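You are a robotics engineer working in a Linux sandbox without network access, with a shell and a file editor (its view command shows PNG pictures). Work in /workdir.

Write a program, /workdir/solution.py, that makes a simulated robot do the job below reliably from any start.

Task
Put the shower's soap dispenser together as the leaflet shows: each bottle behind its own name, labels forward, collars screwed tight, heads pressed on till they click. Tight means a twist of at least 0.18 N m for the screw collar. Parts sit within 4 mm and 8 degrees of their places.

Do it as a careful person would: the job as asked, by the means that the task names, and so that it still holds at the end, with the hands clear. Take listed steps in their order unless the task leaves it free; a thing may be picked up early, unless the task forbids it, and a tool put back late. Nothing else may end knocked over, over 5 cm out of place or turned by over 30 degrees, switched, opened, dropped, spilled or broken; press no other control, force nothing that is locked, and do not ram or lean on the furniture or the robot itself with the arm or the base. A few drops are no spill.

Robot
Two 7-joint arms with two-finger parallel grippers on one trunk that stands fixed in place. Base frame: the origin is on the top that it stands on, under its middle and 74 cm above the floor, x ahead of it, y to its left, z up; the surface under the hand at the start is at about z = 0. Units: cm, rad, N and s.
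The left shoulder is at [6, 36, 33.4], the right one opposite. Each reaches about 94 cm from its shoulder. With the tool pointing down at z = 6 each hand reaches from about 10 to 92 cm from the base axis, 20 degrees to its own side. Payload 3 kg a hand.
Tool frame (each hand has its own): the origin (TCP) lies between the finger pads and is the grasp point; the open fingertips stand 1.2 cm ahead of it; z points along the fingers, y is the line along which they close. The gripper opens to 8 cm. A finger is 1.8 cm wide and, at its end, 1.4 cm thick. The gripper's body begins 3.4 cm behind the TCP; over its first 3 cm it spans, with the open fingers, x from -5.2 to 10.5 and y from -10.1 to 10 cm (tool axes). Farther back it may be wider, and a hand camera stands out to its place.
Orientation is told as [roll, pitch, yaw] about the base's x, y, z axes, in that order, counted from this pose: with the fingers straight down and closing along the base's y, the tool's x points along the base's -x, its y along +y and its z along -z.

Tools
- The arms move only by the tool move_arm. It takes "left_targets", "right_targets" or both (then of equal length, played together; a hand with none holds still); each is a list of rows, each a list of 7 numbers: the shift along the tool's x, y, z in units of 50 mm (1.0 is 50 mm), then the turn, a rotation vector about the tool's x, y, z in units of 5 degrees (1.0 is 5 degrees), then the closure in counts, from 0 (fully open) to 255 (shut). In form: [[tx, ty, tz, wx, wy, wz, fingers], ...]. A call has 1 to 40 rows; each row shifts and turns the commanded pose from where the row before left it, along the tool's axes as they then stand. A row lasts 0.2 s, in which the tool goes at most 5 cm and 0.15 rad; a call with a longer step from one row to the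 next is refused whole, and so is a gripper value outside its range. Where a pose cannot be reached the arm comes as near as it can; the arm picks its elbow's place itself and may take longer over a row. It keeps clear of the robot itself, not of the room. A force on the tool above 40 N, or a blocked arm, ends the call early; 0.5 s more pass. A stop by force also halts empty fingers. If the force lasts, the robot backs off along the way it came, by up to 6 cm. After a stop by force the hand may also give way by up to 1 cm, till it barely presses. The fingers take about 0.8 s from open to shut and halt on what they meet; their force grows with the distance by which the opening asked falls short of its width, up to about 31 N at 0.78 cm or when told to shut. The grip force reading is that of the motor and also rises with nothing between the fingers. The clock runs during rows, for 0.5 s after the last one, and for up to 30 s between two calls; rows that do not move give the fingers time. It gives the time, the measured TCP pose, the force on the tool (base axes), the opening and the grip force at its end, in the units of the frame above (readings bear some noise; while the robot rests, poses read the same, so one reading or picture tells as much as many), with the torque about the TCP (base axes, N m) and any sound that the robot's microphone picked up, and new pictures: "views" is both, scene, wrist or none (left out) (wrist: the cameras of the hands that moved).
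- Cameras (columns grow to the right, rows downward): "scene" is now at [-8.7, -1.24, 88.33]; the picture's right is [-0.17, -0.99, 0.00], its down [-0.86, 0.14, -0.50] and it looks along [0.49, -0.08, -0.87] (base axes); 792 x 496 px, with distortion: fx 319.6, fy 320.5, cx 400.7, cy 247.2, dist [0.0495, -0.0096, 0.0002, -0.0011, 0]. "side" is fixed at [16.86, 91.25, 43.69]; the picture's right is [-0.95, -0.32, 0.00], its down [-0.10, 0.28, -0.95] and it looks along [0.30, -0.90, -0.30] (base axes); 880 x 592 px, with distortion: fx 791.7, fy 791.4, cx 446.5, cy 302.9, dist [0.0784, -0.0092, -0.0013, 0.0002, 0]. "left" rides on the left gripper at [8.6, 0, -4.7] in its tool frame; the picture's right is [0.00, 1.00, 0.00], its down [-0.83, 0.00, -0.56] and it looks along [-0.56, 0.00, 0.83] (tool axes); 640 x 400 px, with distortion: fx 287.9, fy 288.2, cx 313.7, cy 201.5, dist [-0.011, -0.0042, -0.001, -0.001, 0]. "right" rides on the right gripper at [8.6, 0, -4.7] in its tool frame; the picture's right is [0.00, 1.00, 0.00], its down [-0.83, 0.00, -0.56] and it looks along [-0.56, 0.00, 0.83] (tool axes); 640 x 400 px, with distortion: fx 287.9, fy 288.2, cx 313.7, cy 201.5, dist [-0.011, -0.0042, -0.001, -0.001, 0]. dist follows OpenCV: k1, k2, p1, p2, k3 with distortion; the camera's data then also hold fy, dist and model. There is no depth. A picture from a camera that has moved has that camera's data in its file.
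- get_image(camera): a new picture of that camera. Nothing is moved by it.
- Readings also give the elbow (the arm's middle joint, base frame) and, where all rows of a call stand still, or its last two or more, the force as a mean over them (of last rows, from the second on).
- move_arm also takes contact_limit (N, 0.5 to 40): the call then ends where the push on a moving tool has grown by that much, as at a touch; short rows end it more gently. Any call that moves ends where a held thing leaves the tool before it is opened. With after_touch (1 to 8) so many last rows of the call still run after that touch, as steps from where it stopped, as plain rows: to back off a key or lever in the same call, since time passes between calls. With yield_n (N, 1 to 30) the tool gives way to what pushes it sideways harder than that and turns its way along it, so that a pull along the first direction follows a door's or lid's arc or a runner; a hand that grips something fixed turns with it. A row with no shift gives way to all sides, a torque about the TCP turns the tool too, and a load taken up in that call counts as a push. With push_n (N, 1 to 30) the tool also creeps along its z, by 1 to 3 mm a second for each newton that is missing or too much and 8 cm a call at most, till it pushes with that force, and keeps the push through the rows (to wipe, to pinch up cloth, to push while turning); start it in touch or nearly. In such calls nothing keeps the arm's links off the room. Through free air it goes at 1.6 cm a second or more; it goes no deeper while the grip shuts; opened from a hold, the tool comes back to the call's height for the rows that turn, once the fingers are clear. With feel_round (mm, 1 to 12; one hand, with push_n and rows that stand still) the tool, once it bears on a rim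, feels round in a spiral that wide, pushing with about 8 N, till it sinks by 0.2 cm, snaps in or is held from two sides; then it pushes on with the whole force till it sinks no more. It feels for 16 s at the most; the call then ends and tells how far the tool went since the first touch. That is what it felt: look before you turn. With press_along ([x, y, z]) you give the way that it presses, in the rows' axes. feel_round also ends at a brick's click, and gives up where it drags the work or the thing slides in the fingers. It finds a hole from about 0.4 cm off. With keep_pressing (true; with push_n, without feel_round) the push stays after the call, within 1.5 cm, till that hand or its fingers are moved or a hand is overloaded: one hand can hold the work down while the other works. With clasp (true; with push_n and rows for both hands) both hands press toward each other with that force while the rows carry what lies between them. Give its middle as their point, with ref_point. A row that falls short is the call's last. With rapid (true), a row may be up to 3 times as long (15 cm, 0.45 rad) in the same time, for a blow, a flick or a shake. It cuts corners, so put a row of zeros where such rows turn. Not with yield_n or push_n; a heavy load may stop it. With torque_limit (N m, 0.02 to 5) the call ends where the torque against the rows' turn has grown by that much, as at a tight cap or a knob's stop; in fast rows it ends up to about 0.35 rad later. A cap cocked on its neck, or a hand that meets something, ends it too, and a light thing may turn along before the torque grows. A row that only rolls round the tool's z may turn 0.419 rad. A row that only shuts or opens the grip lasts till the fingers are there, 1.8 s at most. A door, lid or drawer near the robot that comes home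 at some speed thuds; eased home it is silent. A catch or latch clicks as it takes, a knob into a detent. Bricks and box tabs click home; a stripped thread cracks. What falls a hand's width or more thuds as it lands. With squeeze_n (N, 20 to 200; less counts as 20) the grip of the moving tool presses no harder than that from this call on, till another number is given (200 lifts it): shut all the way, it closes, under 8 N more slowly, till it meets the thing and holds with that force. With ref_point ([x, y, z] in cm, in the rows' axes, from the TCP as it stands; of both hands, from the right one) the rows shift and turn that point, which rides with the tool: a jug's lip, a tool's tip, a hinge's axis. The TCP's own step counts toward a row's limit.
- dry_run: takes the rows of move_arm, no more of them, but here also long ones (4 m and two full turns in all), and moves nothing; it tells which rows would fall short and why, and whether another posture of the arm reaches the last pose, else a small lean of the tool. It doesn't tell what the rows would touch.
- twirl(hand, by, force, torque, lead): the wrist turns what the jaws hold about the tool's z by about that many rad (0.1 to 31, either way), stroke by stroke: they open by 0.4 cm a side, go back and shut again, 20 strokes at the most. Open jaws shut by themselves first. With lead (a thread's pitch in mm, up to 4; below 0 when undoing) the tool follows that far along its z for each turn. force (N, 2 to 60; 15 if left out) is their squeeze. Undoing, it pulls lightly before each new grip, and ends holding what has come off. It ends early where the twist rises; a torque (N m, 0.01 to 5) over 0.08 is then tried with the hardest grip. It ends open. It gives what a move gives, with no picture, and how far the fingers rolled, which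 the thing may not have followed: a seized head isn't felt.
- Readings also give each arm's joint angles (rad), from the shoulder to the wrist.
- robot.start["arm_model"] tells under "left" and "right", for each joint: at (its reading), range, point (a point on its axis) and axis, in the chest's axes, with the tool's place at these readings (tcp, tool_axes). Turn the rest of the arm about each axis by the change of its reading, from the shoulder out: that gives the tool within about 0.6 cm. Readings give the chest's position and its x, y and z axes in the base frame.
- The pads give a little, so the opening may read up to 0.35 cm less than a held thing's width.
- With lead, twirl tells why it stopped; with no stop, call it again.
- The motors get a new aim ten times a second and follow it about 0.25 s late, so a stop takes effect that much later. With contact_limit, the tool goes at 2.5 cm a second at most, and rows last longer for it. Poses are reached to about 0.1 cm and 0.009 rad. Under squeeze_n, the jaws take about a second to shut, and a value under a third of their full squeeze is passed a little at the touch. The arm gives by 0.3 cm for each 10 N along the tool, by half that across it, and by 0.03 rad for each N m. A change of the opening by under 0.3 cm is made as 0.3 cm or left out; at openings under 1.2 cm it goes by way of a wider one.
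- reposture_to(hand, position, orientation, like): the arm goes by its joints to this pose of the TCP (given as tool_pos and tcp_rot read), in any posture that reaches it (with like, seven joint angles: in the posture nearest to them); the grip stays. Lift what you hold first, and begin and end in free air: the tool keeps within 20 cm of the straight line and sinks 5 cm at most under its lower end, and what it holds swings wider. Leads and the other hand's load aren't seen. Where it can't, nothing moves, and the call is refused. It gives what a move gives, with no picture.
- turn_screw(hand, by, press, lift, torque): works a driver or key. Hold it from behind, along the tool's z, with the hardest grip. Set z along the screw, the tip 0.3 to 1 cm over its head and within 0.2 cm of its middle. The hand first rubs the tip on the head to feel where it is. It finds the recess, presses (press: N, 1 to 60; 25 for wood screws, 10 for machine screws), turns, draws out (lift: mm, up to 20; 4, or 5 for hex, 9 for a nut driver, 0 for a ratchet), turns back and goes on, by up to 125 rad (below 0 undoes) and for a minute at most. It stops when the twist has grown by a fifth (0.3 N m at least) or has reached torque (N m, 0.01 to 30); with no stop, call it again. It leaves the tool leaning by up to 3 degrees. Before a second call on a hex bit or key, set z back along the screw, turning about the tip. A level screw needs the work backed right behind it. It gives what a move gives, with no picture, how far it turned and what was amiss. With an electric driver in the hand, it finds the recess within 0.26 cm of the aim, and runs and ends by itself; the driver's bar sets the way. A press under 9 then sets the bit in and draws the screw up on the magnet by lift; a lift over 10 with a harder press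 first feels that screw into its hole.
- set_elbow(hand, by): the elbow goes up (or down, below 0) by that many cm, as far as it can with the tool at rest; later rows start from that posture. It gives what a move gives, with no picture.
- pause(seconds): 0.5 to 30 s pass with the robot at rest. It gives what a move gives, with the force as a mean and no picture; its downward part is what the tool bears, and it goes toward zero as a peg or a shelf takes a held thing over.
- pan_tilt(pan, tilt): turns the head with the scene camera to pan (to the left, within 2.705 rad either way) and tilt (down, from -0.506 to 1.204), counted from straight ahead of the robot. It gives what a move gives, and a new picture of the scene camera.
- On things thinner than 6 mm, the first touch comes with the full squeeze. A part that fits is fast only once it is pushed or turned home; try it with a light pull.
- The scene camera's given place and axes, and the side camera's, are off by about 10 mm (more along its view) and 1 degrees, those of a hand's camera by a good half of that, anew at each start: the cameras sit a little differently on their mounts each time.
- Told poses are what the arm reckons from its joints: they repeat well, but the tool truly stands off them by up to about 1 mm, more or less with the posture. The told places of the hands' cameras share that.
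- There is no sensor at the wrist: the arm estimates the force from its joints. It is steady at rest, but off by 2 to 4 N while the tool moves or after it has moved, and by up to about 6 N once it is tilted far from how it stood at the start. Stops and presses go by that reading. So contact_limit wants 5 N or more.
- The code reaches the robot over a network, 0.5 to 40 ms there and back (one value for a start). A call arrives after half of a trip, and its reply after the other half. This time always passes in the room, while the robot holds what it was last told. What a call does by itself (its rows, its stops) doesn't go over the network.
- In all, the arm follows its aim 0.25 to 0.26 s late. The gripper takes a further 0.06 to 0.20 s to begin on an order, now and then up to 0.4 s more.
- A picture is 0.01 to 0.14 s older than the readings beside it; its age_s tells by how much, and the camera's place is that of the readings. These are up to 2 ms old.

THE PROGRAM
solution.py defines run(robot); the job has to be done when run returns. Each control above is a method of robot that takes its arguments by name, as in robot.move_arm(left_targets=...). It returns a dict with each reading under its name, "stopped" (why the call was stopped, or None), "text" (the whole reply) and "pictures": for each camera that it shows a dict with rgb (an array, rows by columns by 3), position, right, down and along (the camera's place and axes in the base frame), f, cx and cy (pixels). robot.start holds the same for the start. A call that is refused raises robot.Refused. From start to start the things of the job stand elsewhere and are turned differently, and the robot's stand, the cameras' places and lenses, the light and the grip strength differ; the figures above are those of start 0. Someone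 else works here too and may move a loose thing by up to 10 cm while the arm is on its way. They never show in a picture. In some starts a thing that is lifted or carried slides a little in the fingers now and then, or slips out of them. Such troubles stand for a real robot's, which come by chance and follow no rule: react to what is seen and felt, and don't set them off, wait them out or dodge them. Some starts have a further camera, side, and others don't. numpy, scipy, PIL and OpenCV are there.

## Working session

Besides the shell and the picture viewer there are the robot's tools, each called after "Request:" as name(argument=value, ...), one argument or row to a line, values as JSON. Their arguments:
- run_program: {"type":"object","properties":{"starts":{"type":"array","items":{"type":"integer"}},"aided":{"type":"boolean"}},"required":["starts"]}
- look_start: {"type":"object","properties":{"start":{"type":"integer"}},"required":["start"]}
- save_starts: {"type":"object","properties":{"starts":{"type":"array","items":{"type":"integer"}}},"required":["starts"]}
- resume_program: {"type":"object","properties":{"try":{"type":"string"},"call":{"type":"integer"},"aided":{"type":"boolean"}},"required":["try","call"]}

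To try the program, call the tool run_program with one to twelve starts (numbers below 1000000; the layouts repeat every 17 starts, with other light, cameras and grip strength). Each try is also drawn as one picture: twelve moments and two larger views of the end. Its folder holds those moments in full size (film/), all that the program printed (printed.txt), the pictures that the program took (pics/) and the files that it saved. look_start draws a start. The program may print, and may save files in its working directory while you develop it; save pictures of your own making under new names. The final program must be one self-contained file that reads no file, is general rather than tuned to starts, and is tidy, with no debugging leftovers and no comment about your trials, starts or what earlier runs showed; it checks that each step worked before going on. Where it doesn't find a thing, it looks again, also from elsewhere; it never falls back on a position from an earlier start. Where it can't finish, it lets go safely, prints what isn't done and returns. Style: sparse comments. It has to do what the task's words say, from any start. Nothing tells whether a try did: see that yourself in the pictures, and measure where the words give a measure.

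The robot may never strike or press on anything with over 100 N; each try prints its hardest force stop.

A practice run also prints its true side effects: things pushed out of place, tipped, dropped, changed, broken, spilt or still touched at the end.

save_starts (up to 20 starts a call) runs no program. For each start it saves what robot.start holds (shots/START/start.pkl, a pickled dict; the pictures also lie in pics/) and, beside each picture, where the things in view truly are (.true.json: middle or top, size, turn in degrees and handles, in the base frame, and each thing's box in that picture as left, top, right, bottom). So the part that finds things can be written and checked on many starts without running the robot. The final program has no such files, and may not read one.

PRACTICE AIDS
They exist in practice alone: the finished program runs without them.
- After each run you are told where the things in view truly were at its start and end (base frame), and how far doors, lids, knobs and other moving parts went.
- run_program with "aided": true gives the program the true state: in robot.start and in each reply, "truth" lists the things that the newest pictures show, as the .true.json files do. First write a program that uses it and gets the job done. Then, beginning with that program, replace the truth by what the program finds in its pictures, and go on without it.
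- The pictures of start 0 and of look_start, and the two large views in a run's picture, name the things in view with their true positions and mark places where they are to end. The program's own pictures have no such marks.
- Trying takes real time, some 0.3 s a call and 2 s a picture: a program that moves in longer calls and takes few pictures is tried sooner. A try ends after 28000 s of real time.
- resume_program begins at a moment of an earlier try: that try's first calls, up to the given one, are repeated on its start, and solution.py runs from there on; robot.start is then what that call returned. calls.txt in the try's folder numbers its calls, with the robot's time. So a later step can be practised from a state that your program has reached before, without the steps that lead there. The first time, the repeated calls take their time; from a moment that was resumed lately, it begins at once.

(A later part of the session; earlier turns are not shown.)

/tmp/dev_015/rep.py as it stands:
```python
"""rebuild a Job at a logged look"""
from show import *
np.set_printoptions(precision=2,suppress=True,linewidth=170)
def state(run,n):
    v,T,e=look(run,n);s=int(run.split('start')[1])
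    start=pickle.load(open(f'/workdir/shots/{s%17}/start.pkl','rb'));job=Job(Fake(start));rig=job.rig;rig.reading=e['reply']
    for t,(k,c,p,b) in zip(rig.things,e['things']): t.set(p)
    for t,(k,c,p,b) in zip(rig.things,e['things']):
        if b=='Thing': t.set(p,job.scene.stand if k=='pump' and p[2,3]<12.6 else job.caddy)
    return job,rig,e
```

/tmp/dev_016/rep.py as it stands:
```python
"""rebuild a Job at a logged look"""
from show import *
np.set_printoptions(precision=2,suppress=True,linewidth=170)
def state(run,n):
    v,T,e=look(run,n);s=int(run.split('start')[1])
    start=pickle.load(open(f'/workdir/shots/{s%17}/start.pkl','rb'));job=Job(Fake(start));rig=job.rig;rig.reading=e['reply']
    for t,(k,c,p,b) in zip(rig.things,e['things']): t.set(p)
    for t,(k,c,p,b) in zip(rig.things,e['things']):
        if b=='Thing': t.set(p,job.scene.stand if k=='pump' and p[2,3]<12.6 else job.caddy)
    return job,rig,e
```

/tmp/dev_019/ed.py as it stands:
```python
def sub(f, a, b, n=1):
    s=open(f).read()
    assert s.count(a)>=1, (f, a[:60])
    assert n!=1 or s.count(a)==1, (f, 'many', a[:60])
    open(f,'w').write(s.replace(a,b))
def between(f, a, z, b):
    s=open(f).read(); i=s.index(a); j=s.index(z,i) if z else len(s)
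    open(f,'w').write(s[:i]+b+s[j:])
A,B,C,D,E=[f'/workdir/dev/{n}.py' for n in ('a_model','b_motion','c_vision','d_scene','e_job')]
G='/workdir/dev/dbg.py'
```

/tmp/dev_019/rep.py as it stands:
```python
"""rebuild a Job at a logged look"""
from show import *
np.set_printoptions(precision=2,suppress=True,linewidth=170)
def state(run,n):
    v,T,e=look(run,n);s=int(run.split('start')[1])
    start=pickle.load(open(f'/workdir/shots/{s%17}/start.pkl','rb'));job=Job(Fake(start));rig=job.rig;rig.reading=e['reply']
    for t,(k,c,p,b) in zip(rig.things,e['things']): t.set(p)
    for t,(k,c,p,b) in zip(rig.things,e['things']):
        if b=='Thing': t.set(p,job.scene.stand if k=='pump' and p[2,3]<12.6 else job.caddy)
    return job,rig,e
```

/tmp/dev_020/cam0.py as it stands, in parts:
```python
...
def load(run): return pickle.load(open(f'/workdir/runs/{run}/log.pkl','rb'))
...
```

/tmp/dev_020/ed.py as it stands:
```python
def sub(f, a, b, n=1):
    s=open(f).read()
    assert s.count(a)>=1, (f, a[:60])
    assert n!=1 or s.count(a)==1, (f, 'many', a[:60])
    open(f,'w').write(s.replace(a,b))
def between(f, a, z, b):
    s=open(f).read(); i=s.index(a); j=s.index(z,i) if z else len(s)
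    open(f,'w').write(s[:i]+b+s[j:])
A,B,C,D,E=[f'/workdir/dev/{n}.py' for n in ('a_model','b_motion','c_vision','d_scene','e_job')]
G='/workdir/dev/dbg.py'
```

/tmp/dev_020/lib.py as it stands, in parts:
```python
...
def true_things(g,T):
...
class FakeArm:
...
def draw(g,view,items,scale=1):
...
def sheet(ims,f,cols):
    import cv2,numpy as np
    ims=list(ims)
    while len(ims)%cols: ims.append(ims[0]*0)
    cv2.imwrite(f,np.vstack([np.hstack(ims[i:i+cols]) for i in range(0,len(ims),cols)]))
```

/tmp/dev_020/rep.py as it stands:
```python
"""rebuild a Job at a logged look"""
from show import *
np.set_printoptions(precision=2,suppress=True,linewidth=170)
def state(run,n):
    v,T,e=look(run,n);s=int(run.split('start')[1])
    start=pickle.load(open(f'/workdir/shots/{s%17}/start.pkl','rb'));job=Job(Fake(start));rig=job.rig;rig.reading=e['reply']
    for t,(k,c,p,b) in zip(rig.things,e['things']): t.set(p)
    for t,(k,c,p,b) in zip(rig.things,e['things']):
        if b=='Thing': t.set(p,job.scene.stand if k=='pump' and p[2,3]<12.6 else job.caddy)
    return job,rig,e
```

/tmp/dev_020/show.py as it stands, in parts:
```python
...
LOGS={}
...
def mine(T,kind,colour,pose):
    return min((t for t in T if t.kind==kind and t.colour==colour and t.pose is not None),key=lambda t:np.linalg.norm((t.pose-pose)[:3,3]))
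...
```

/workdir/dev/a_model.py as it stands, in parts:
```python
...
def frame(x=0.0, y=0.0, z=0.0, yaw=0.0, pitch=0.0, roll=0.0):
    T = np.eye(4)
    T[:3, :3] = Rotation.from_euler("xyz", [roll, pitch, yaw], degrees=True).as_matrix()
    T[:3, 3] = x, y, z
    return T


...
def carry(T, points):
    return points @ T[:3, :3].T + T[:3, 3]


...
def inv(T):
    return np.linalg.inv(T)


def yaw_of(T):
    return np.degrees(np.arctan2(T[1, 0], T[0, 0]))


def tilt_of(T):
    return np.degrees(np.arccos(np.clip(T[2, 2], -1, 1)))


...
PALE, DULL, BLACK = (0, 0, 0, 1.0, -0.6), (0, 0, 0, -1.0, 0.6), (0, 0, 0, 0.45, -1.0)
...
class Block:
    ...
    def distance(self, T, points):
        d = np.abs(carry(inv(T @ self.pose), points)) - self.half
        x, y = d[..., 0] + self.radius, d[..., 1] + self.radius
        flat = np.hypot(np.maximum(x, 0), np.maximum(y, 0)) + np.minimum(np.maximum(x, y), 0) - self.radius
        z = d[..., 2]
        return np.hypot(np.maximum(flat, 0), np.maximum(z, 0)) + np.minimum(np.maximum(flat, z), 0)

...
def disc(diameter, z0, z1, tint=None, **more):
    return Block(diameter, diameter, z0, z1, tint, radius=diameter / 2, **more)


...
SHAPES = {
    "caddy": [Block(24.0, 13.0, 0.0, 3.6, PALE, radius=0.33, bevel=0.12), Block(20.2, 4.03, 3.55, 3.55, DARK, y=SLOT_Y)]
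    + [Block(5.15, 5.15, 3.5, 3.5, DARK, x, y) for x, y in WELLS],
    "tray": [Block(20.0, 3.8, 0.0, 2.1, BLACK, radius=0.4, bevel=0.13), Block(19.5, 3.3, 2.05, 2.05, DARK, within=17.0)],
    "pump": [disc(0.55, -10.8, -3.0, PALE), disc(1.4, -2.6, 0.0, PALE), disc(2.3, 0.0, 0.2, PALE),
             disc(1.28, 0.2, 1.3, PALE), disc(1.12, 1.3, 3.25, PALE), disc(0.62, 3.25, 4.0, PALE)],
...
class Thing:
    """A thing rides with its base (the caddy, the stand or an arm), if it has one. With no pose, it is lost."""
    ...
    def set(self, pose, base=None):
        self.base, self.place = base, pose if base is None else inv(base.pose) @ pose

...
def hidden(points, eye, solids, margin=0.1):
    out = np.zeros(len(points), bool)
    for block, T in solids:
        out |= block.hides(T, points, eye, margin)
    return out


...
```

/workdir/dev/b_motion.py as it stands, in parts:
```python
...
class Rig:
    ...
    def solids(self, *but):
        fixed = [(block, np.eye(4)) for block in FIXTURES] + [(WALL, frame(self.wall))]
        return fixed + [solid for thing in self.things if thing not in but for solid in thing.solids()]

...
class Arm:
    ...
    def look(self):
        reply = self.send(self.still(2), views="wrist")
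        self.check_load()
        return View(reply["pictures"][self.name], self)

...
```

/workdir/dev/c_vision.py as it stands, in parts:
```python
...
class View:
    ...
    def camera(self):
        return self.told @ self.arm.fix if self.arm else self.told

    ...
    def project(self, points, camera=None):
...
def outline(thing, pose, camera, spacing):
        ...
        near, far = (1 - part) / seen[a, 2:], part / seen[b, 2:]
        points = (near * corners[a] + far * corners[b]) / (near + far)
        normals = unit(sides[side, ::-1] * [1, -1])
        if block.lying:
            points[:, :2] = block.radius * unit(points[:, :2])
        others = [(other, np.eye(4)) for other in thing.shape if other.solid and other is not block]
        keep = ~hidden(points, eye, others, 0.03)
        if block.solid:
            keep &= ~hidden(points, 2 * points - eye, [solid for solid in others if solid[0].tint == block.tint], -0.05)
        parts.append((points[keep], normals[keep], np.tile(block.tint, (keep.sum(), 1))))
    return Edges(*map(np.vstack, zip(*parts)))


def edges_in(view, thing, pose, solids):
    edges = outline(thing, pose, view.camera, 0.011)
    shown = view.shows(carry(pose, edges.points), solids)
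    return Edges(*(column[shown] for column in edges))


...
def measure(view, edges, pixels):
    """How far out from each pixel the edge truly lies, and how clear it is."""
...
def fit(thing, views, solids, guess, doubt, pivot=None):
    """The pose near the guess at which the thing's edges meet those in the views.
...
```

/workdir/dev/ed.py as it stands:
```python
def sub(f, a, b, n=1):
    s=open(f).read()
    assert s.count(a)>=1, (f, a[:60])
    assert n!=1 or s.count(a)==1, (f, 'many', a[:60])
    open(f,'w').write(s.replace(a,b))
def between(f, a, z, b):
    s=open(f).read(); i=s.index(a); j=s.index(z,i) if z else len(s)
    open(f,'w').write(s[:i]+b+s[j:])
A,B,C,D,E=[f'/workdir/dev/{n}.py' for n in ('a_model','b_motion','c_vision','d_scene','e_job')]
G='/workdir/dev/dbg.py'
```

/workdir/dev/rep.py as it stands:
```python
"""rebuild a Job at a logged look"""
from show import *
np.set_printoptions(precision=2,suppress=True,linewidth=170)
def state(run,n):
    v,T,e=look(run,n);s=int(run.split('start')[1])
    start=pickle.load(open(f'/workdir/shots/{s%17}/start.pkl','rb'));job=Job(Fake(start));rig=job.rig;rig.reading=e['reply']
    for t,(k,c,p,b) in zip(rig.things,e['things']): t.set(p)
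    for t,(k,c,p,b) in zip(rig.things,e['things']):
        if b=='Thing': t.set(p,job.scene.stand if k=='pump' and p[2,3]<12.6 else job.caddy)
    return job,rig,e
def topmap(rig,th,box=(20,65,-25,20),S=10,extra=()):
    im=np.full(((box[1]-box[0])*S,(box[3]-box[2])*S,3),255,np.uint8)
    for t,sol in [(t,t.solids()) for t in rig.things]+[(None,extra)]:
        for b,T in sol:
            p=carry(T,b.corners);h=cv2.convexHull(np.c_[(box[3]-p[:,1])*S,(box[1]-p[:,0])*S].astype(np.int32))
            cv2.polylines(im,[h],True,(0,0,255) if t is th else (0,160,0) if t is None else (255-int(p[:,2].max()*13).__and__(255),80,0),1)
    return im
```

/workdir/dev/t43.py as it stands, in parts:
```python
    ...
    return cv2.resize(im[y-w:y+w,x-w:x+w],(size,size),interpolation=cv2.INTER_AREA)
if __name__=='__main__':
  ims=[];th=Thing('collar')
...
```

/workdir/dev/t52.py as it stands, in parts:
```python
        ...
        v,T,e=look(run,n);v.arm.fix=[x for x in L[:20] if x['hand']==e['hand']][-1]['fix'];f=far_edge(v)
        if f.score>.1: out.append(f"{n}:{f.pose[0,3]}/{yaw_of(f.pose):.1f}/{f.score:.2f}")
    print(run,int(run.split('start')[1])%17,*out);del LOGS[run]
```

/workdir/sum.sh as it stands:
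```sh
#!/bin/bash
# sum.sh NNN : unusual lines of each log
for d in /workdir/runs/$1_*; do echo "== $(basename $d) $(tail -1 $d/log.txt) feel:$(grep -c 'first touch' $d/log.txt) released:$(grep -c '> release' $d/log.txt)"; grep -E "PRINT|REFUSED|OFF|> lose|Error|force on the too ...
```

```bash
cd /workdir; ./sum.sh 027 170 12
```

```text
== 027_start34 [1033.3 c500] cpu 88 feel:0 released:13
[ 146.1 c62] > lose tray [23.6 -9.  11.8]
[ 147.4 c63] PRINT the tray has slipped out of the left hand
== 027_start35 [1070.7 c526] cpu 88 feel:0 released:13
== 027_start36 [1273.8 c707] cpu 102 feel:0 released:11
[ 814.9 c388] PRINT the collar does not go into its place
[1015.2 c466] PRINT a head does not click
[1033.6 c473] PRINT the head met something over its place
[1096.9 c535] PRINT the head does not go into its place
[1154.6 c595] PRINT the head does not go into its place
[1213.5 c656] PRINT the head does not go into its place
[1213.5 c656] PRINT Not done: putting the head in its place, and what comes after it; the head cannot be put down
[1251.2 c693] PRINT the head does not go into its place
[1265.7 c703] > lose head [36.2  1.7  3. ]
== 027_start37 [1345.3 c633] cpu 170 feel:0 released:12
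[ 285.8 c158] > lose blue bottle [42.3 23.7  5.4]
[ 287.1 c159] PRINT the blue bottle has slipped out of the right hand
[1079.6 c522] > lose head [44.5 -6.1 19.6]
[1080.8 c523] PRINT the head has slipped out of the left hand
[1155.9 c553]   OFF left [2.04 0.29] [ 26.5 -21.4   3.4] [ 1.061  0.702  0.162  2.002  0.405  0.367 -1.55 ]
[1156.9 c554] > lose head [ 24.7 -23.    1.1]
[1156.9 c554] PRINT no hand could take the head from where it was
[1333.9 c629] PRINT Not done: putting the head in its place, and what comes after it; the head is nowhere to be seen
== 027_start38 [ 997.1 c495] cpu 96 feel:0 released:13
== 027_start43 [1413.9 c715] cpu 150 feel:0 released:18
[ 239.9 c125] > lose orange bottle [29.4 23.8  7. ]
[ 241.2 c126] PRINT the orange bottle has slipped out of the left hand
[ 305.6 c164] PRINT the orange bottle has been put down, to be taken anew
[ 402.0 c230] > lose blue bottle [63.   5.4  1. ]
[ 402.0 c230] PRINT the blue bottle does not sit in its place
[ 480.4 c274] > lose blue bottle [37.1 15.   2.5]
[ 480.4 c274] PRINT the blue bottle has been put down, to be taken anew
[ 519.1 c295] > lose blue bottle [37.4 15.1  9.3]
[ 520.5 c296] PRINT the blue bottle has slipped out of the right hand
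[ 581.5 c332] PRINT the blue bottle has been put down, to be taken anew
[ 581.5 c332] PRINT no clear way for the right arm
[ 581.5 c332] PRINT no clear way for the right arm
== 027_start45 [1029.9 c495] cpu 100 feel:0 released:14
[ 988.3 c463] PRINT the head has been put down, to be taken anew
== 027_start49 [1378.8 c670] cpu 155 feel:0 released:17
[ 190.3 c85] PRINT the tray has been put down, to be taken anew
[ 269.9 c138] PRINT the green bottle has been put down, to be taken anew
[ 345.7 c186] > lose orange bottle [26.5 31.4  5.8]
[ 347.0 c187] PRINT the orange bottle has slipped out of the left hand
[ 441.2 c240] PRINT the orange bottle has been put down, to be taken anew
[ 441.2 c240] PRINT no clear way for the left arm
[ 441.2 c240] PRINT no clear way for the left arm
[ 441.2 c240] PRINT no clear way for the left arm
[ 441.2 c240] PRINT no clear way for the left arm
[1328.0 c634] PRINT the head has been put down, to be taken anew
```

```bash
cd /workdir; awk '/> take head/{f=1} f' runs/027_start36/log.txt | cut -c1-190 | head -62
```

```text
[ 955.1 c428] > take head right cost 8.5 at [ 35.  -43.1   0. ] lean 15 tilt 0 rel -15 w 2.15 direct True
[ 971.2 c435]     v108 follow head s0.98 n72 moved 0.16/9.4 err -0.02 -0.07 0.00 yaw 1.1 tilt 0/0.0
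[ 979.8 c439]     v109 follow head s0.76 n116 moved 0.11/1.3 err 0.08 -0.04 0.00 yaw 2.4 tilt 0/0.0
[ 985.2 c443] > put 1
[ 993.9 c447]     v110 turned head s0.51 n111 moved 0.14/1.4 err 0.11 -0.21 -0.04 yaw 3.7 tilt 0/0.3
[ 993.9 c447]     v110 see_part pump s0.93 n37 moved 0.04/0.0 err 0.03 0.00 -0.00 yaw 0.2 tilt 0/0.0
[ 995.9 c449]     v111 turned head s0.52 n111 moved 0.12/1.4 err 0.10 -0.20 -0.06 yaw 4.1 tilt 0/0.2
[ 995.9 c449]     v111 see_part pump s0.93 n38 moved 0.01/0.0 err 0.03 0.01 -0.00 yaw 0.2 tilt 0/0.0
[ 998.1 c451]     v112 turned head s0.51 n112 moved 0.14/1.4 err 0.09 -0.19 -0.02 yaw 4.1 tilt 0/0.1
[ 998.1 c451]     v112 see_part pump s0.81 n59 moved 0.01/0.0 err 0.02 0.02 -0.00 yaw 0.2 tilt 0/0.0
[1001.5 c453]    move_arm right stopped:  row 7 (right hand): TOUCH heard: None [53.68, -20.83, 18.78] [0.8, -1.3, 1.8] 2.1
[1001.5 c453]   lowered head z 17.15 short 0.21 F [0.8, -1.3, 1.8]
[1002.4 c454]     v113 turned head s0.51 n110 moved 0.14/1.7 err 0.07 -0.23 -0.08 yaw 4.4 tilt 0/0.4
[1005.4 c457]   lowered head z 17.18 short 0.25 F [-2.4, -0.5, 4.1]
[1006.3 c458]     v114 turned head s0.48 n111 moved 0.15/1.9 err 0.09 -0.25 -0.06 yaw 4.6 tilt 0/0.2
[1006.3 c458]     v114 turned head s0.66 n104 moved 0.47/1.5 err 0.23 -0.52 -0.20 yaw 3.7 tilt 0/1.0
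[1008.2 c459]   push z 17.00 F [-3.4, -1.5, 10.3]
[1009.2 c460]   push z 16.99 F [-3.7, -2.4, 14.1]
[1010.1 c461]   push z 16.83 F [-5.3, -1.3, 16.3]
[1011.0 c462]   push z 16.34 F [-4.1, 0.6, 9.7]
[1011.9 c463]   push z 16.20 F [-4.4, 0.7, 14.9]
[1012.8 c464]   push z 16.11 F [-3.8, 1.5, 19.0]
[1014.5 c465]   push z 15.10 F [-0.5, -0.2, 1.6]
[1015.2 c466]   push z 14.99 F [-0.8, 1.2, 1.2]
[1015.2 c466] PRINT a head does not click
[1018.4 c468]     v115 <genexpr> green bottle s0.15 n157 moved 0.16/0.1 err -0.14 0.03 1.85 yaw 0.2 tilt 0/0.1
[1018.4 c468]     v115 <genexpr> green bottle s0.34 n132 moved 0.05/0.2 err -0.11 0.00 -0.00 yaw 0.2 tilt 0/0.2
[1018.4 c468] > put 360
[1029.9 c472]     v116 turned head s0.14 n105 moved 0.07/0.9 err 0.44 0.39 2.84 yaw -22.6 tilt 75/0.1
[1029.9 c472]     v116 turned head s0.64 n69 moved 0.57/0.6 err 2.17 0.38 4.47 yaw 3.7 tilt 75/84.5
[1033.6 c473]    move_arm right stopped:  row 12 (right hand): the arm was blocked heard: None [35.95, 3.93, 10.48] [-4.8, -1.4, -0.3] 2.1
[1033.6 c473] PRINT the head met something over its place
[1033.6 c473] > put 216
[1042.4 c477]     v117 turned head s0.72 n70 moved 0.04/0.2 err 0.68 1.83 4.50 yaw 9.0 tilt 69/89.9
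[1044.5 c479]     v118 turned head s0.67 n70 moved 0.05/0.4 err 0.69 1.83 4.51 yaw 8.9 tilt 69/90.2
[1046.6 c481]    move_arm right stopped:  row 3 (right hand): TOUCH heard: None [36.2, 3.12, 3.83] [-0.6, -0.4, 3.0] 2.1
[1047.5 c482]     v119 turned head s0.66 n69 moved 0.05/0.2 err 0.74 1.84 4.52 yaw 8.9 tilt 69/89.9
[1050.3 c485]    move_arm right stopped:  row 4 (right hand): TOUCH heard: None [36.29, 3.22, 3.79] [-1.5, -2.7, 0.8] 2.1
[1051.2 c486]     v120 turned head s0.70 n69 moved 0.05/0.5 err 0.72 1.84 4.51 yaw 9.1 tilt 69/89.9
[1054.1 c489]    move_arm right stopped:  row 4 (right hand): TOUCH heard: None [36.17, 2.97, 3.76] [-0.5, -2.1, 1.7] 2.1
[1055.0 c490]     v121 turned head s0.68 n69 moved 0.06/0.5 err 0.73 1.77 4.47 yaw 9.8 tilt 68/90.2
[1057.8 c493]    move_arm right stopped:  row 4 (right hand): TOUCH heard: None [36.16, 3.21, 3.78] [-1.8, -0.7, 0.6] 2.1
[1058.7 c494]     v122 turned head s0.69 n69 moved 0.03/0.3 err 0.72 1.81 4.50 yaw 9.0 tilt 68/89.9
[1061.5 c497]    move_arm right stopped:  row 4 (right hand): TOUCH heard: None [36.33, 2.98, 3.74] [-1.6, -1.2, 0.5] 2.1
[1062.4 c498]     v123 turned head s0.66 n69 moved 0.04/0.4 err 0.69 1.78 4.48 yaw 10.3 tilt 68/90.1
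[1065.2 c501]    move_arm right stopped:  row 4 (right hand): TOUCH heard: None [36.09, 3.12, 3.74] [-2.4, -1.4, 0.6] 2.1
[1066.1 c502]     v124 turned head s0.70 n68 moved 0.06/0.3 err 0.64 1.81 4.48 yaw 9.5 tilt 68/89.9
[1068.9 c505]    move_arm right stopped:  row 4 (right hand): TOUCH heard: None [36.36, 3.1, 3.72] [-1.5, -2.9, 0.9] 2.1
[1069.8 c506]     v125 turned head s0.68 n69 moved 0.08/0.8 err 0.69 1.71 4.49 yaw 10.5 tilt 67/89.9
[1072.7 c509]    move_arm right stopped:  row 4 (right hand): TOUCH heard: None [36.24, 3.12, 3.72] [0.6, -3.2, -0.3] 2.1
[1073.6 c510]     v126 turned head s0.72 n68 moved 0.09/0.7 err 0.67 1.81 4.47 yaw 9.7 tilt 68/89.7
[1076.4 c513]    move_arm right stopped:  row 4 (right hand): TOUCH heard: None [36.45, 3.42, 3.68] [-0.3, -1.1, 0.7] 2.1
[1077.3 c514]     v127 turned head s0.67 n68 moved 0.07/0.6 err 0.63 1.76 4.46 yaw 10.8 tilt 67/90.0
[1080.2 c517]    move_arm right stopped:  row 4 (right hand): TOUCH heard: None [36.12, 2.92, 3.7] [-0.9, -1.9, 1.2] 2.1
[1081.1 c518]     v128 turned head s0.66 n68 moved 0.09/0.4 err 0.67 1.75 4.47 yaw 10.7 tilt 67/90.0
[1084.0 c521]    move_arm right stopped:  row 4 (right hand): TOUCH heard: None [36.09, 3.34, 3.67] [-1.1, -1.1, 1.1] 2.1
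[1084.9 c522]     v129 turned head s0.68 n68 moved 0.07/0.6 err 0.65 1.69 4.54 yaw 10.9 tilt 66/90.1
[1087.7 c525]    move_arm right stopped:  row 4 (right hand): TOUCH heard: None [36.35, 2.91, 3.66] [-0.2, -1.6, -1.4] 2.1
[1088.6 c526]     v130 turned head s0.68 n68 moved 0.06/0.7 err 0.60 1.69 4.54 yaw 10.4 tilt 66/90.0
[1091.5 c529]    move_arm right stopped:  row 4 (right hand): TOUCH heard: None [35.96, 3.12, 3.67] [-1.2, -1.0, 1.7] 2.1
[1092.4 c530]     v131 turned head s0.67 n68 moved 0.10/0.5 err 0.64 1.74 4.58 yaw 10.8 tilt 66/90.0
[1095.2 c533]    move_arm right stopped:  row 4 (right hand): TOUCH heard: None [36.6, 3.12, 3.62] [-1.4, -2.1, 1.8] 2.1
```

```bash
cd /workdir/dev; python show.py 027_start36:109:200,180,240 027_start36:110:200,180,240 027_start36:114:200,180,240 027_start36:117:200,180,240; grep -h "turned head" ../runs/027_start*/log.txt | awk '{print $6}' | sort | uniq -c | awk '{printf "%s:%s ",$2,$1}'; for s in 34 35 37 38 43 45 49; do echo; echo -n "$s: "; grep -E "turned head|take head" ../runs/027_start$s/log.txt | sed -E 's/.*take head.*rel (-?[0-9]+).*/| rel \1/; s/.*head (s[0-9.]+) n([0-9]+).*err ([-0-9.]+ [-0-9.]+).*/\1 (\3)/' | awk '/rel/{n=0} n++<2' | tr '\n' ' '; done
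```

```text
head:44 s0.14:1 s0.45:1 s0.46:1 s0.48:2 s0.49:1 s0.51:2 s0.53:1 s0.54:1 s0.56:2 s0.60:2 s0.62:1 s0.63:1 s0.64:5 s0.65:4 s0.66:4 s0.67:5 s0.68:9 s0.69:6 s0.70:4 s0.71:4 s0.72:8 s0.73:5 s0.74:2 s0.75:5 s0.76:3 s0.78:2 s0.80:4 s0.81:5 s0.82:3 s0.83:2 s0.84:7 s0.85:4 s0.86:5 s0.87:2 s0.88:2 s0.89:2 s0.90:1 s0.92:1 s0.95:1 s0.96:1 
34: | rel 0 s0.69 (0.12 0.03) | rel 15 s0.88 (0.05 0.03) | rel 30 s0.86 (0.04 -0.00) 
35: | rel 0 s0.57 (-0.01 -0.08) | rel 0 s0.50 (-0.08 -0.13) | rel 0 s0.48 (-0.07 -0.12) 
37: | rel 15 s0.85 (-0.07 0.11) | rel 0 s0.90 (0.11 0.01) | rel 30 
38: | rel 30 s0.84 (0.02 -0.04) | rel 30 s0.74 (0.10 -0.06) | rel 45 s0.74 (0.06 -0.03) 
43: | rel 0 s0.71 (0.02 -0.03) | rel 15 s0.81 (0.03 -0.08) | rel -15 s0.60 (-0.18 -0.06) | rel 15 s0.72 (-0.01 -0.04) 
45: | rel 45 s0.78 (-0.04 -0.07) | rel 45 s0.80 (-0.07 0.01) | rel 45 s0.85 (0.01 -0.06) | rel 0 s0.76 (-0.01 -0.01) 
49: | rel 0 s0.84 (-0.05 0.03) | rel 45 s0.68 (-0.11 -0.03) | rel 45 s0.84 (-0.15 -0.03) | rel 15 s0.68 (-0.04 -0.11) 
```

View /workdir/v/a.png

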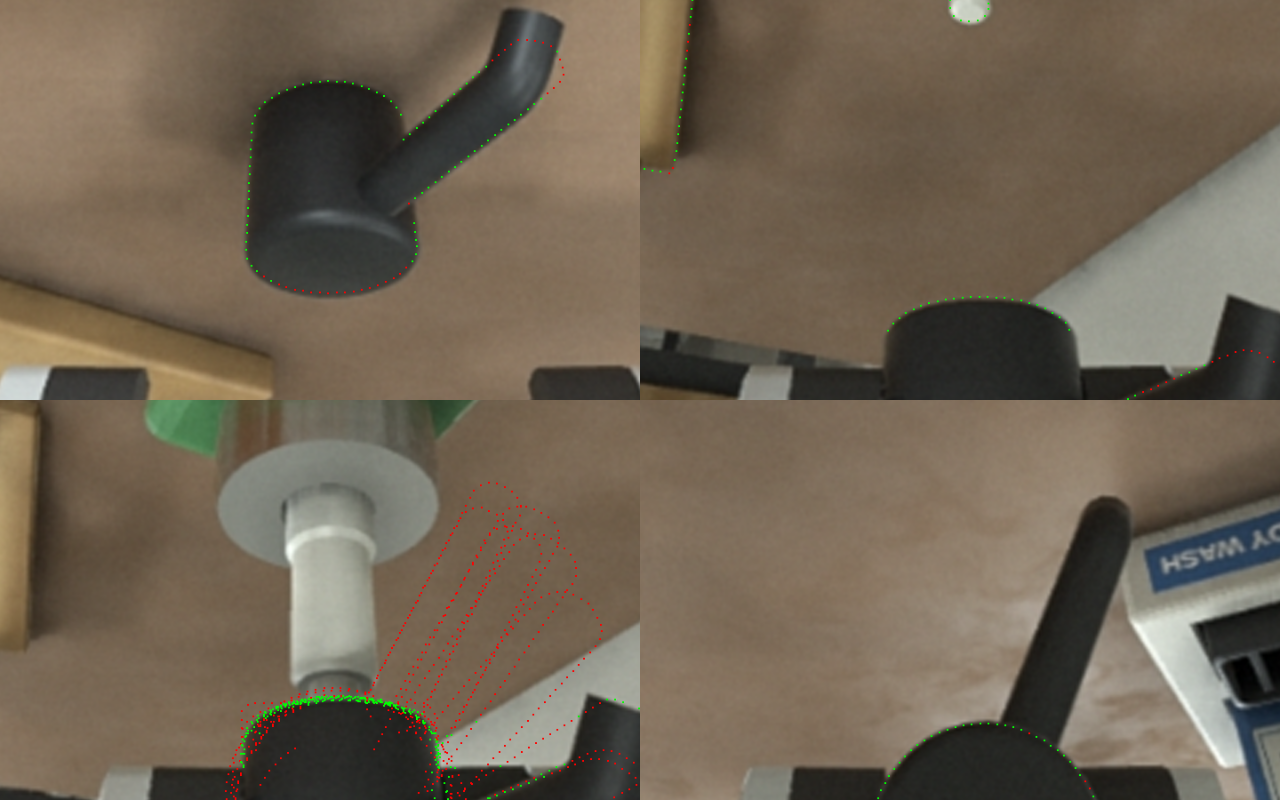

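```bash
cd /workdir/dev; python - <<'E'
import json,glob
d=json.load(open(sorted(glob.glob('/workdir/shots/0/pics/*scene.true.json'))[0]))
d=d if isinstance(d,list) else d.get('things',d)
print([t for t in d if 'head' in t['name']][0])
E
grep -n "def true_things" -A22 lib.py; grep -n "def draw" -A14 lib.py
cat > t57.py <<'E'
from rep import *
data=[]
for s in (34,35,36,37,38,43,45,49):
    run=f'027_start{s}';L=pickle.load(open(f'/workdir/runs/{run}/log.pkl','rb'));LOGS[run]=L
    for n,e in enumerate(L):
        for k,c,guess,doubt,pivot,pose,score in e['fits']:
            if k=='head' and score>.44 and doubt[4]<5 and tilt_of(pose)<5 and np.linalg.norm(pose[:3,3]-e['pic']['position'])<19:
                v,T,_=look(run,n);t=mine(T,k,c,guess);tr=[u for u in true_things(globals(),e['reply'].get('truth',[])) if u.kind=='head']
                if not tr: continue
                u=min(tr,key=lambda u:np.linalg.norm((u.pose-pose)[:3,3]))
                data.append(dict(run=run,n=n,pic=e['pic'],hand=e['hand'],fix=e['fix'],width=e['reply'][e['hand']+'_width'],guess=guess,doubt=doubt,pivot=pivot,pose=pose,true=u.pose,score=score,base=t.b,things=[(x.kind,x.colour,x.pose) for x in T if x is not t]));break
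    del LOGS[run]
pickle.dump(data,open('/workdir/v/heads.pkl','wb'));print(len(data),[sum(d['base']==b for d in data) for b in ('Arm','Thing','NoneType')])
E
python t57.py
```

```text
{'name': 'pump head', 'centre': [23.3, -24.6, 1.1], 'size': [2.2, 5.2, 2.1], 'yaw': -113.0, 'tilt': 0, 'foot_top_z': [0.0, 2.1], 'box': [468, 278, 477, 295]}
7:def true_things(g,T):
8-    import numpy as np
9-    frame=g['frame'];out=[]
10-    def Thing(k,P,c=None):
11-        t=g['Thing'](k,c);t.set(P);return t
12-    for t in T:
13-        n=t['name'];c=t['centre'];z=t['foot_top_z'][0];P=frame(c[0],c[1],z,t['yaw'])
14-        if 'caddy' in n: th=Thing('caddy',P)
15-        elif 'tray' in n: th=Thing('tray',P)
16-        elif 'bottle' in n: th=Thing('bottle',P,n.split()[0])
17-        elif 'dip pump' in n: th=Thing('pump',P@frame(z=10.8))
18-        elif 'collar' in n: th=Thing('collar',P)
19-        elif 'head' in n: th=Thing('head',P@frame(y=1.5))
20-        elif 'stand' in n: th=Thing('stand',P)
21-        elif 'leaflet' in n: th=Thing('leaflet',P)
22-        else: continue
23-        th.tilt=t['tilt'];out.append(th)
24-    return out
25-def layout(s):
26-    seen=[]
27-    for f in sorted(glob.glob(f'/workdir/shots/{s%17}/pics/*.true.json')):
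28-        for t in json.load(open(f))['things']:
29-            if not any(u['name']==t['name'] and u['centre']==t['centre'] for u in seen): seen.append(t)
42:def draw(g,view,items,scale=1):
43-    import cv2,numpy as np
44-    im=cv2.resize(view.lens['rgb'][...,::-1].copy(),None,fx=scale,fy=scale,interpolation=cv2.INTER_CUBIC)
45-    for thing,pose,solids in items:
46-        e=g['edges_in'](view,thing,pose,solids)
47-        if not len(e.points): continue
48-        px=view.project(g['carry'](pose,e.points));o,c=g['measure'](view,e,px)
49-        for p,oo,cc in zip(px,o,c):
50-            q=((p+.5)*scale-.5).round().astype(int);im[max(q[1]-scale//2,0):q[1]+1,max(q[0]-scale//2,0):q[0]+1]=(0,255,0) if cc>.5 and abs(oo)<1.3 else (0,0,255)
51-    return im
52-def sheet(ims,f,cols):
53-    import cv2,numpy as np
54-    ims=list(ims)
55-    while len(ims)%cols: ims.append(ims[0]*0)
56-    cv2.imwrite(f,np.vstack([np.hstack(ims[i:i+cols]) for i in range(0,len(ims),cols)]))
147 [99, 20, 28]
```

```bash
cd /workdir/dev; cat > t58.py <<'E'
from rep import *
import sys
data=pickle.load(open('/workdir/v/heads.pkl','rb'))
def shape(p):
    dia,top,bev,sd,sz,y1,ang,L,slope=p
    knee=frame(z=sz,roll=90+slope)
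    return [disc(dia,0.0,top,BLACK,bevel=bev),disc(sd,0.9,y1,BLACK,base=knee),disc(sd,-0.1,L,BLACK,base=knee@frame(z=y1,roll=ang))]
def prep(d):
    a=FakeArm(d['hand']);a.fix=d['fix'];a.width=d['width'];d['v']=View(d['pic'],a);S=[]
    for k,c,p in d['things']:
        if p is not None and np.linalg.norm(p[:2,3]-d['pose'][:2,3])<14:
            t=Thing(k,c);t.set(p);S+=t.solids()
    d['S']=S
def head(p):
    old=SHAPES['head']
    if p is not None: SHAPES['head']=shape(p)
    t=Thing('head');SHAPES['head']=old;return t
if __name__=='__main__':
    p=eval(sys.argv[1]);t=head(p);ims=[]
    pick=[d for d in data if d['base']!='Arm'][::5]+[d for d in data if d['base']=='Arm'][::17]
    for d in pick[:15]:
        prep(d);f=fit(t,[d['v']],d['S'],d['pose'],(.2,.2,.05,0,0,6));im=draw(globals(),d['v'],[(t,f.pose,d['S'])],3)
        u,w=(d['v'].project(carry(f.pose,np.array([[0,-1.5,1.]])))[0]*3).astype(int);r=int(3*288*3.2/np.linalg.norm(f.pose[:3,3]-d['v'].camera[:3,3]))
        c=cv2.resize(np.pad(im,((r,r),(r,r),(0,0)))[w:w+2*r,u:u+2*r],(300,300),interpolation=cv2.INTER_AREA);cv2.putText(c,f'{f.score:.2f}',(3,14),0,.5,(0,255,255),1);ims.append(c)
    sheet(ims,'/workdir/v/a.png',5)
E
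python t58.py "(2.16,2.1,.08,.58,1.72,3.55,55,.85,0)"
```

```text
(no output)
```

View /workdir/v/a.png

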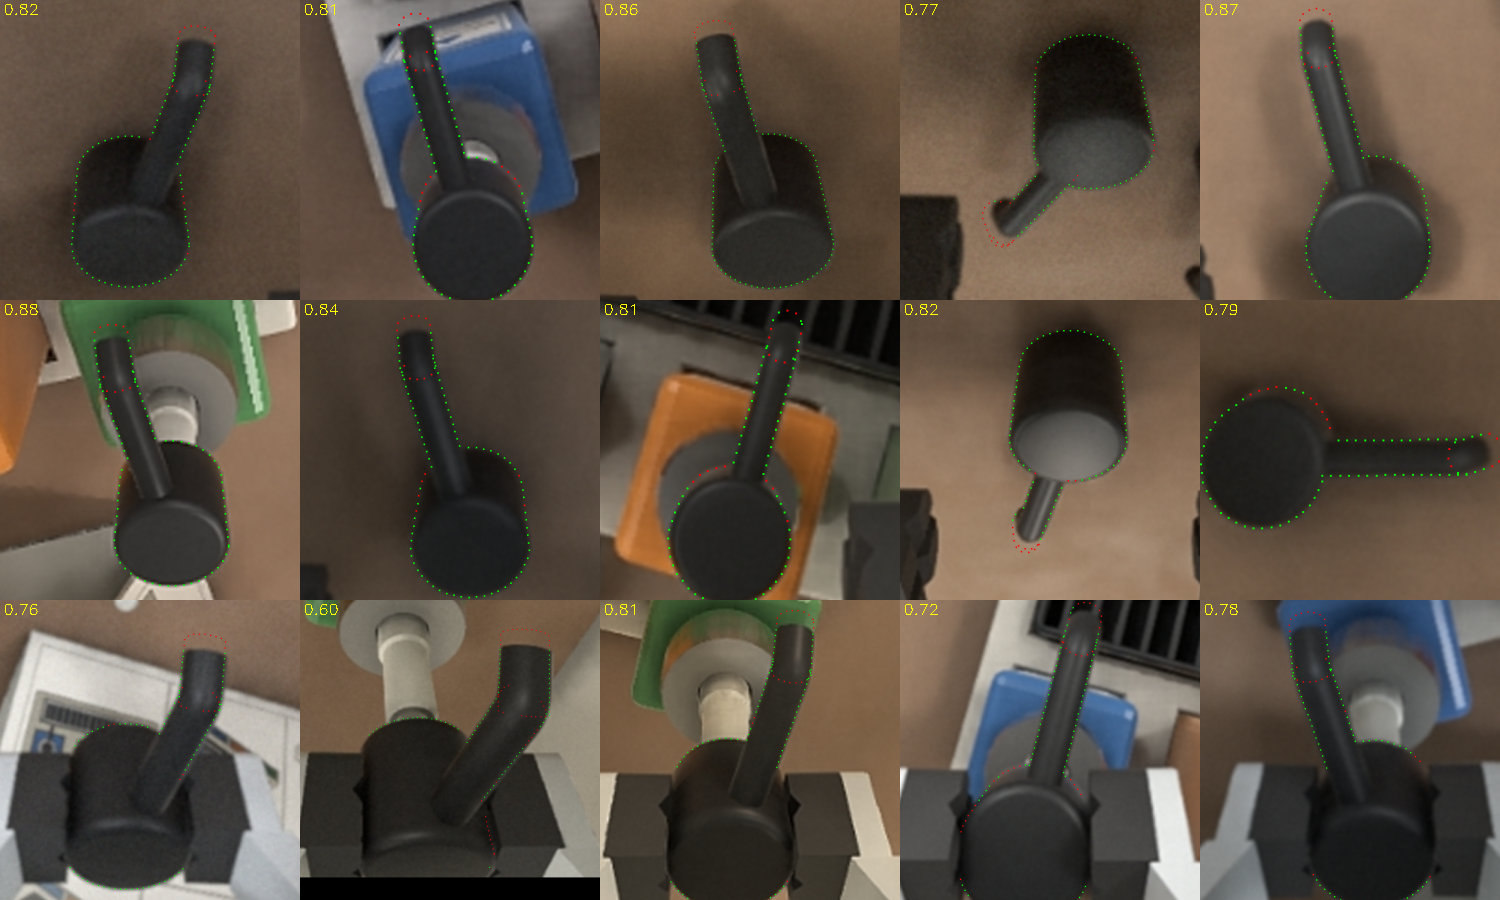

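```bash
cd /workdir/dev; cat > e1.py <<'E'
from ed import *
sub(C,"""            keep &= ~hidden(points, 2 * points - eye, [solid for solid in others if solid[0].tint == block.tint], -0.05)
""","""            alike = [solid for solid in others if solid[0].tint == block.tint]
            keep &= ~hidden(points, 2 * points - eye, alike, -0.05)
            for other, T in alike:
                keep &= other.distance(T, points) > 0.02
""")
E
python e1.py; cat > t59.py <<'E'
from t58 import *
pick=[d for d in data if d['base']!='Arm'][::2]+[d for d in data if d['base']=='Arm'][::6]
for d in pick: prep(d)
def resid(t,d):
    e=edges_in(d['v'],t,d['pose'],d['S']);o,c=measure(d['v'],e,d['v'].project(carry(d['pose'],e.points)))
    sc=np.linalg.norm(d['pose'][:3,3]-d['v'].camera[:3,3])/288
    return (c*np.exp(-(o*sc/.05)**2)).mean()
p=np.array([2.16,2.1,.08,.58,1.72,3.45,58,.72,0]);st=np.array([.03,.04,.04,.03,.04,.08,6,.06,1.5])
for it in range(5):
    t=head(p)
    for d in pick: d['pose']=fit(t,[d['v']],d['S'],d['pose'],(.2,.2,.03,0,0,5)).pose
    best=np.mean([resid(t,d) for d in pick])
    for k in range(9):
        for s in (1,-1):
            while True:
                q=p.copy();q[k]+=s*st[k]
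                if q[2]<0: break
                t=head(q);r=np.mean([resid(t,d) for d in pick])
                if r>best: best,p=r,q
                else: break
    print(it,round(best,3),p.round(3).tolist(),flush=True);st*=.7
E
timeout 550 python t59.py
```

```text
0 0.778 [2.16, 2.1, 0.08, 0.58, 1.72, 3.45, 58.0, 0.72, 0.0]
1 0.786 [2.16, 2.1, 0.08, 0.601, 1.72, 3.45, 58.0, 0.72, 0.0]
2 0.793 [2.16, 2.1, 0.08, 0.601, 1.7, 3.45, 55.06, 0.691, 0.0]
3 0.799 [2.16, 2.1, 0.08, 0.601, 1.687, 3.45, 55.06, 0.691, 0.0]
4 0.806 [2.153, 2.11, 0.08, 0.594, 1.677, 3.45, 55.06, 0.691, 0.0]
```

```bash
cd /workdir/dev; cat > t60.py <<'E'
from t58 import *
new=(2.16,2.11,.08,.6,1.68,3.45,55,.69,0)
pick=[d for d in data if d['base']=='Arm' and d['pose'][2,3]>16 and abs(d['true'][2,3]-d['pose'][2,3])<.5]
for d in pick: prep(d)
print(len(pick))
for name,p,dz in (('old',None,.35),('new',new,.35),('new z',new,.03)):
    t=head(p);R=[]
    for d in pick:
        db=list(d['doubt']);db[2]=dz;f=fit(t,[d['v']],d['S'],d['guess'],db,d['pivot'])
        e=d['pivot'][:3,:3].T@(f.pose-d['true'])[:3,3];g=d['pivot'][:3,:3].T@(d['guess']-d['true'])[:3,3]
        R.append([*e,yaw_of(inv(d['true'])@f.pose),f.score,*g])
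    R=np.array(R);print(name,'mean',R.mean(0),'sd',R.std(0),'max',np.abs(R[:,:4]).max(0),'min score',R[:,4].min().round(2))
    print('  36:',[r[:5].round(2).tolist() for r,d in zip(R,pick) if '36' in d['run']][:2])
E
python t60.py
```

```text
90
old mean [-0.05  0.    0.02  0.09  0.74 -0.06  0.01  0.01] sd [0.07 0.04 0.05 1.76 0.12 0.06 0.04 0.04] max [0.27 0.11 0.12 4.62] min score 0.48
  36: [[-0.24, -0.0, -0.04, 3.68, 0.51], [-0.23, 0.0, -0.06, 4.1, 0.52]]
new mean [-0.03  0.    0.01 -0.03  0.86 -0.06  0.01  0.01] sd [0.05 0.04 0.04 1.02 0.1  0.06 0.04 0.04] max [0.17 0.1  0.11 3.03] min score 0.58
  36: [[-0.03, -0.02, 0.05, 1.52, 0.71], [-0.05, -0.01, 0.01, 1.94, 0.72]]
new z mean [-0.04 -0.    0.01 -0.05  0.84 -0.06  0.01  0.01] sd [0.07 0.04 0.04 0.99 0.1  0.06 0.04 0.04] max [0.21 0.1  0.13 3.07] min score 0.57
  36: [[-0.15, -0.06, -0.02, 1.06, 0.63], [-0.11, -0.02, -0.02, 1.59, 0.61]]
```

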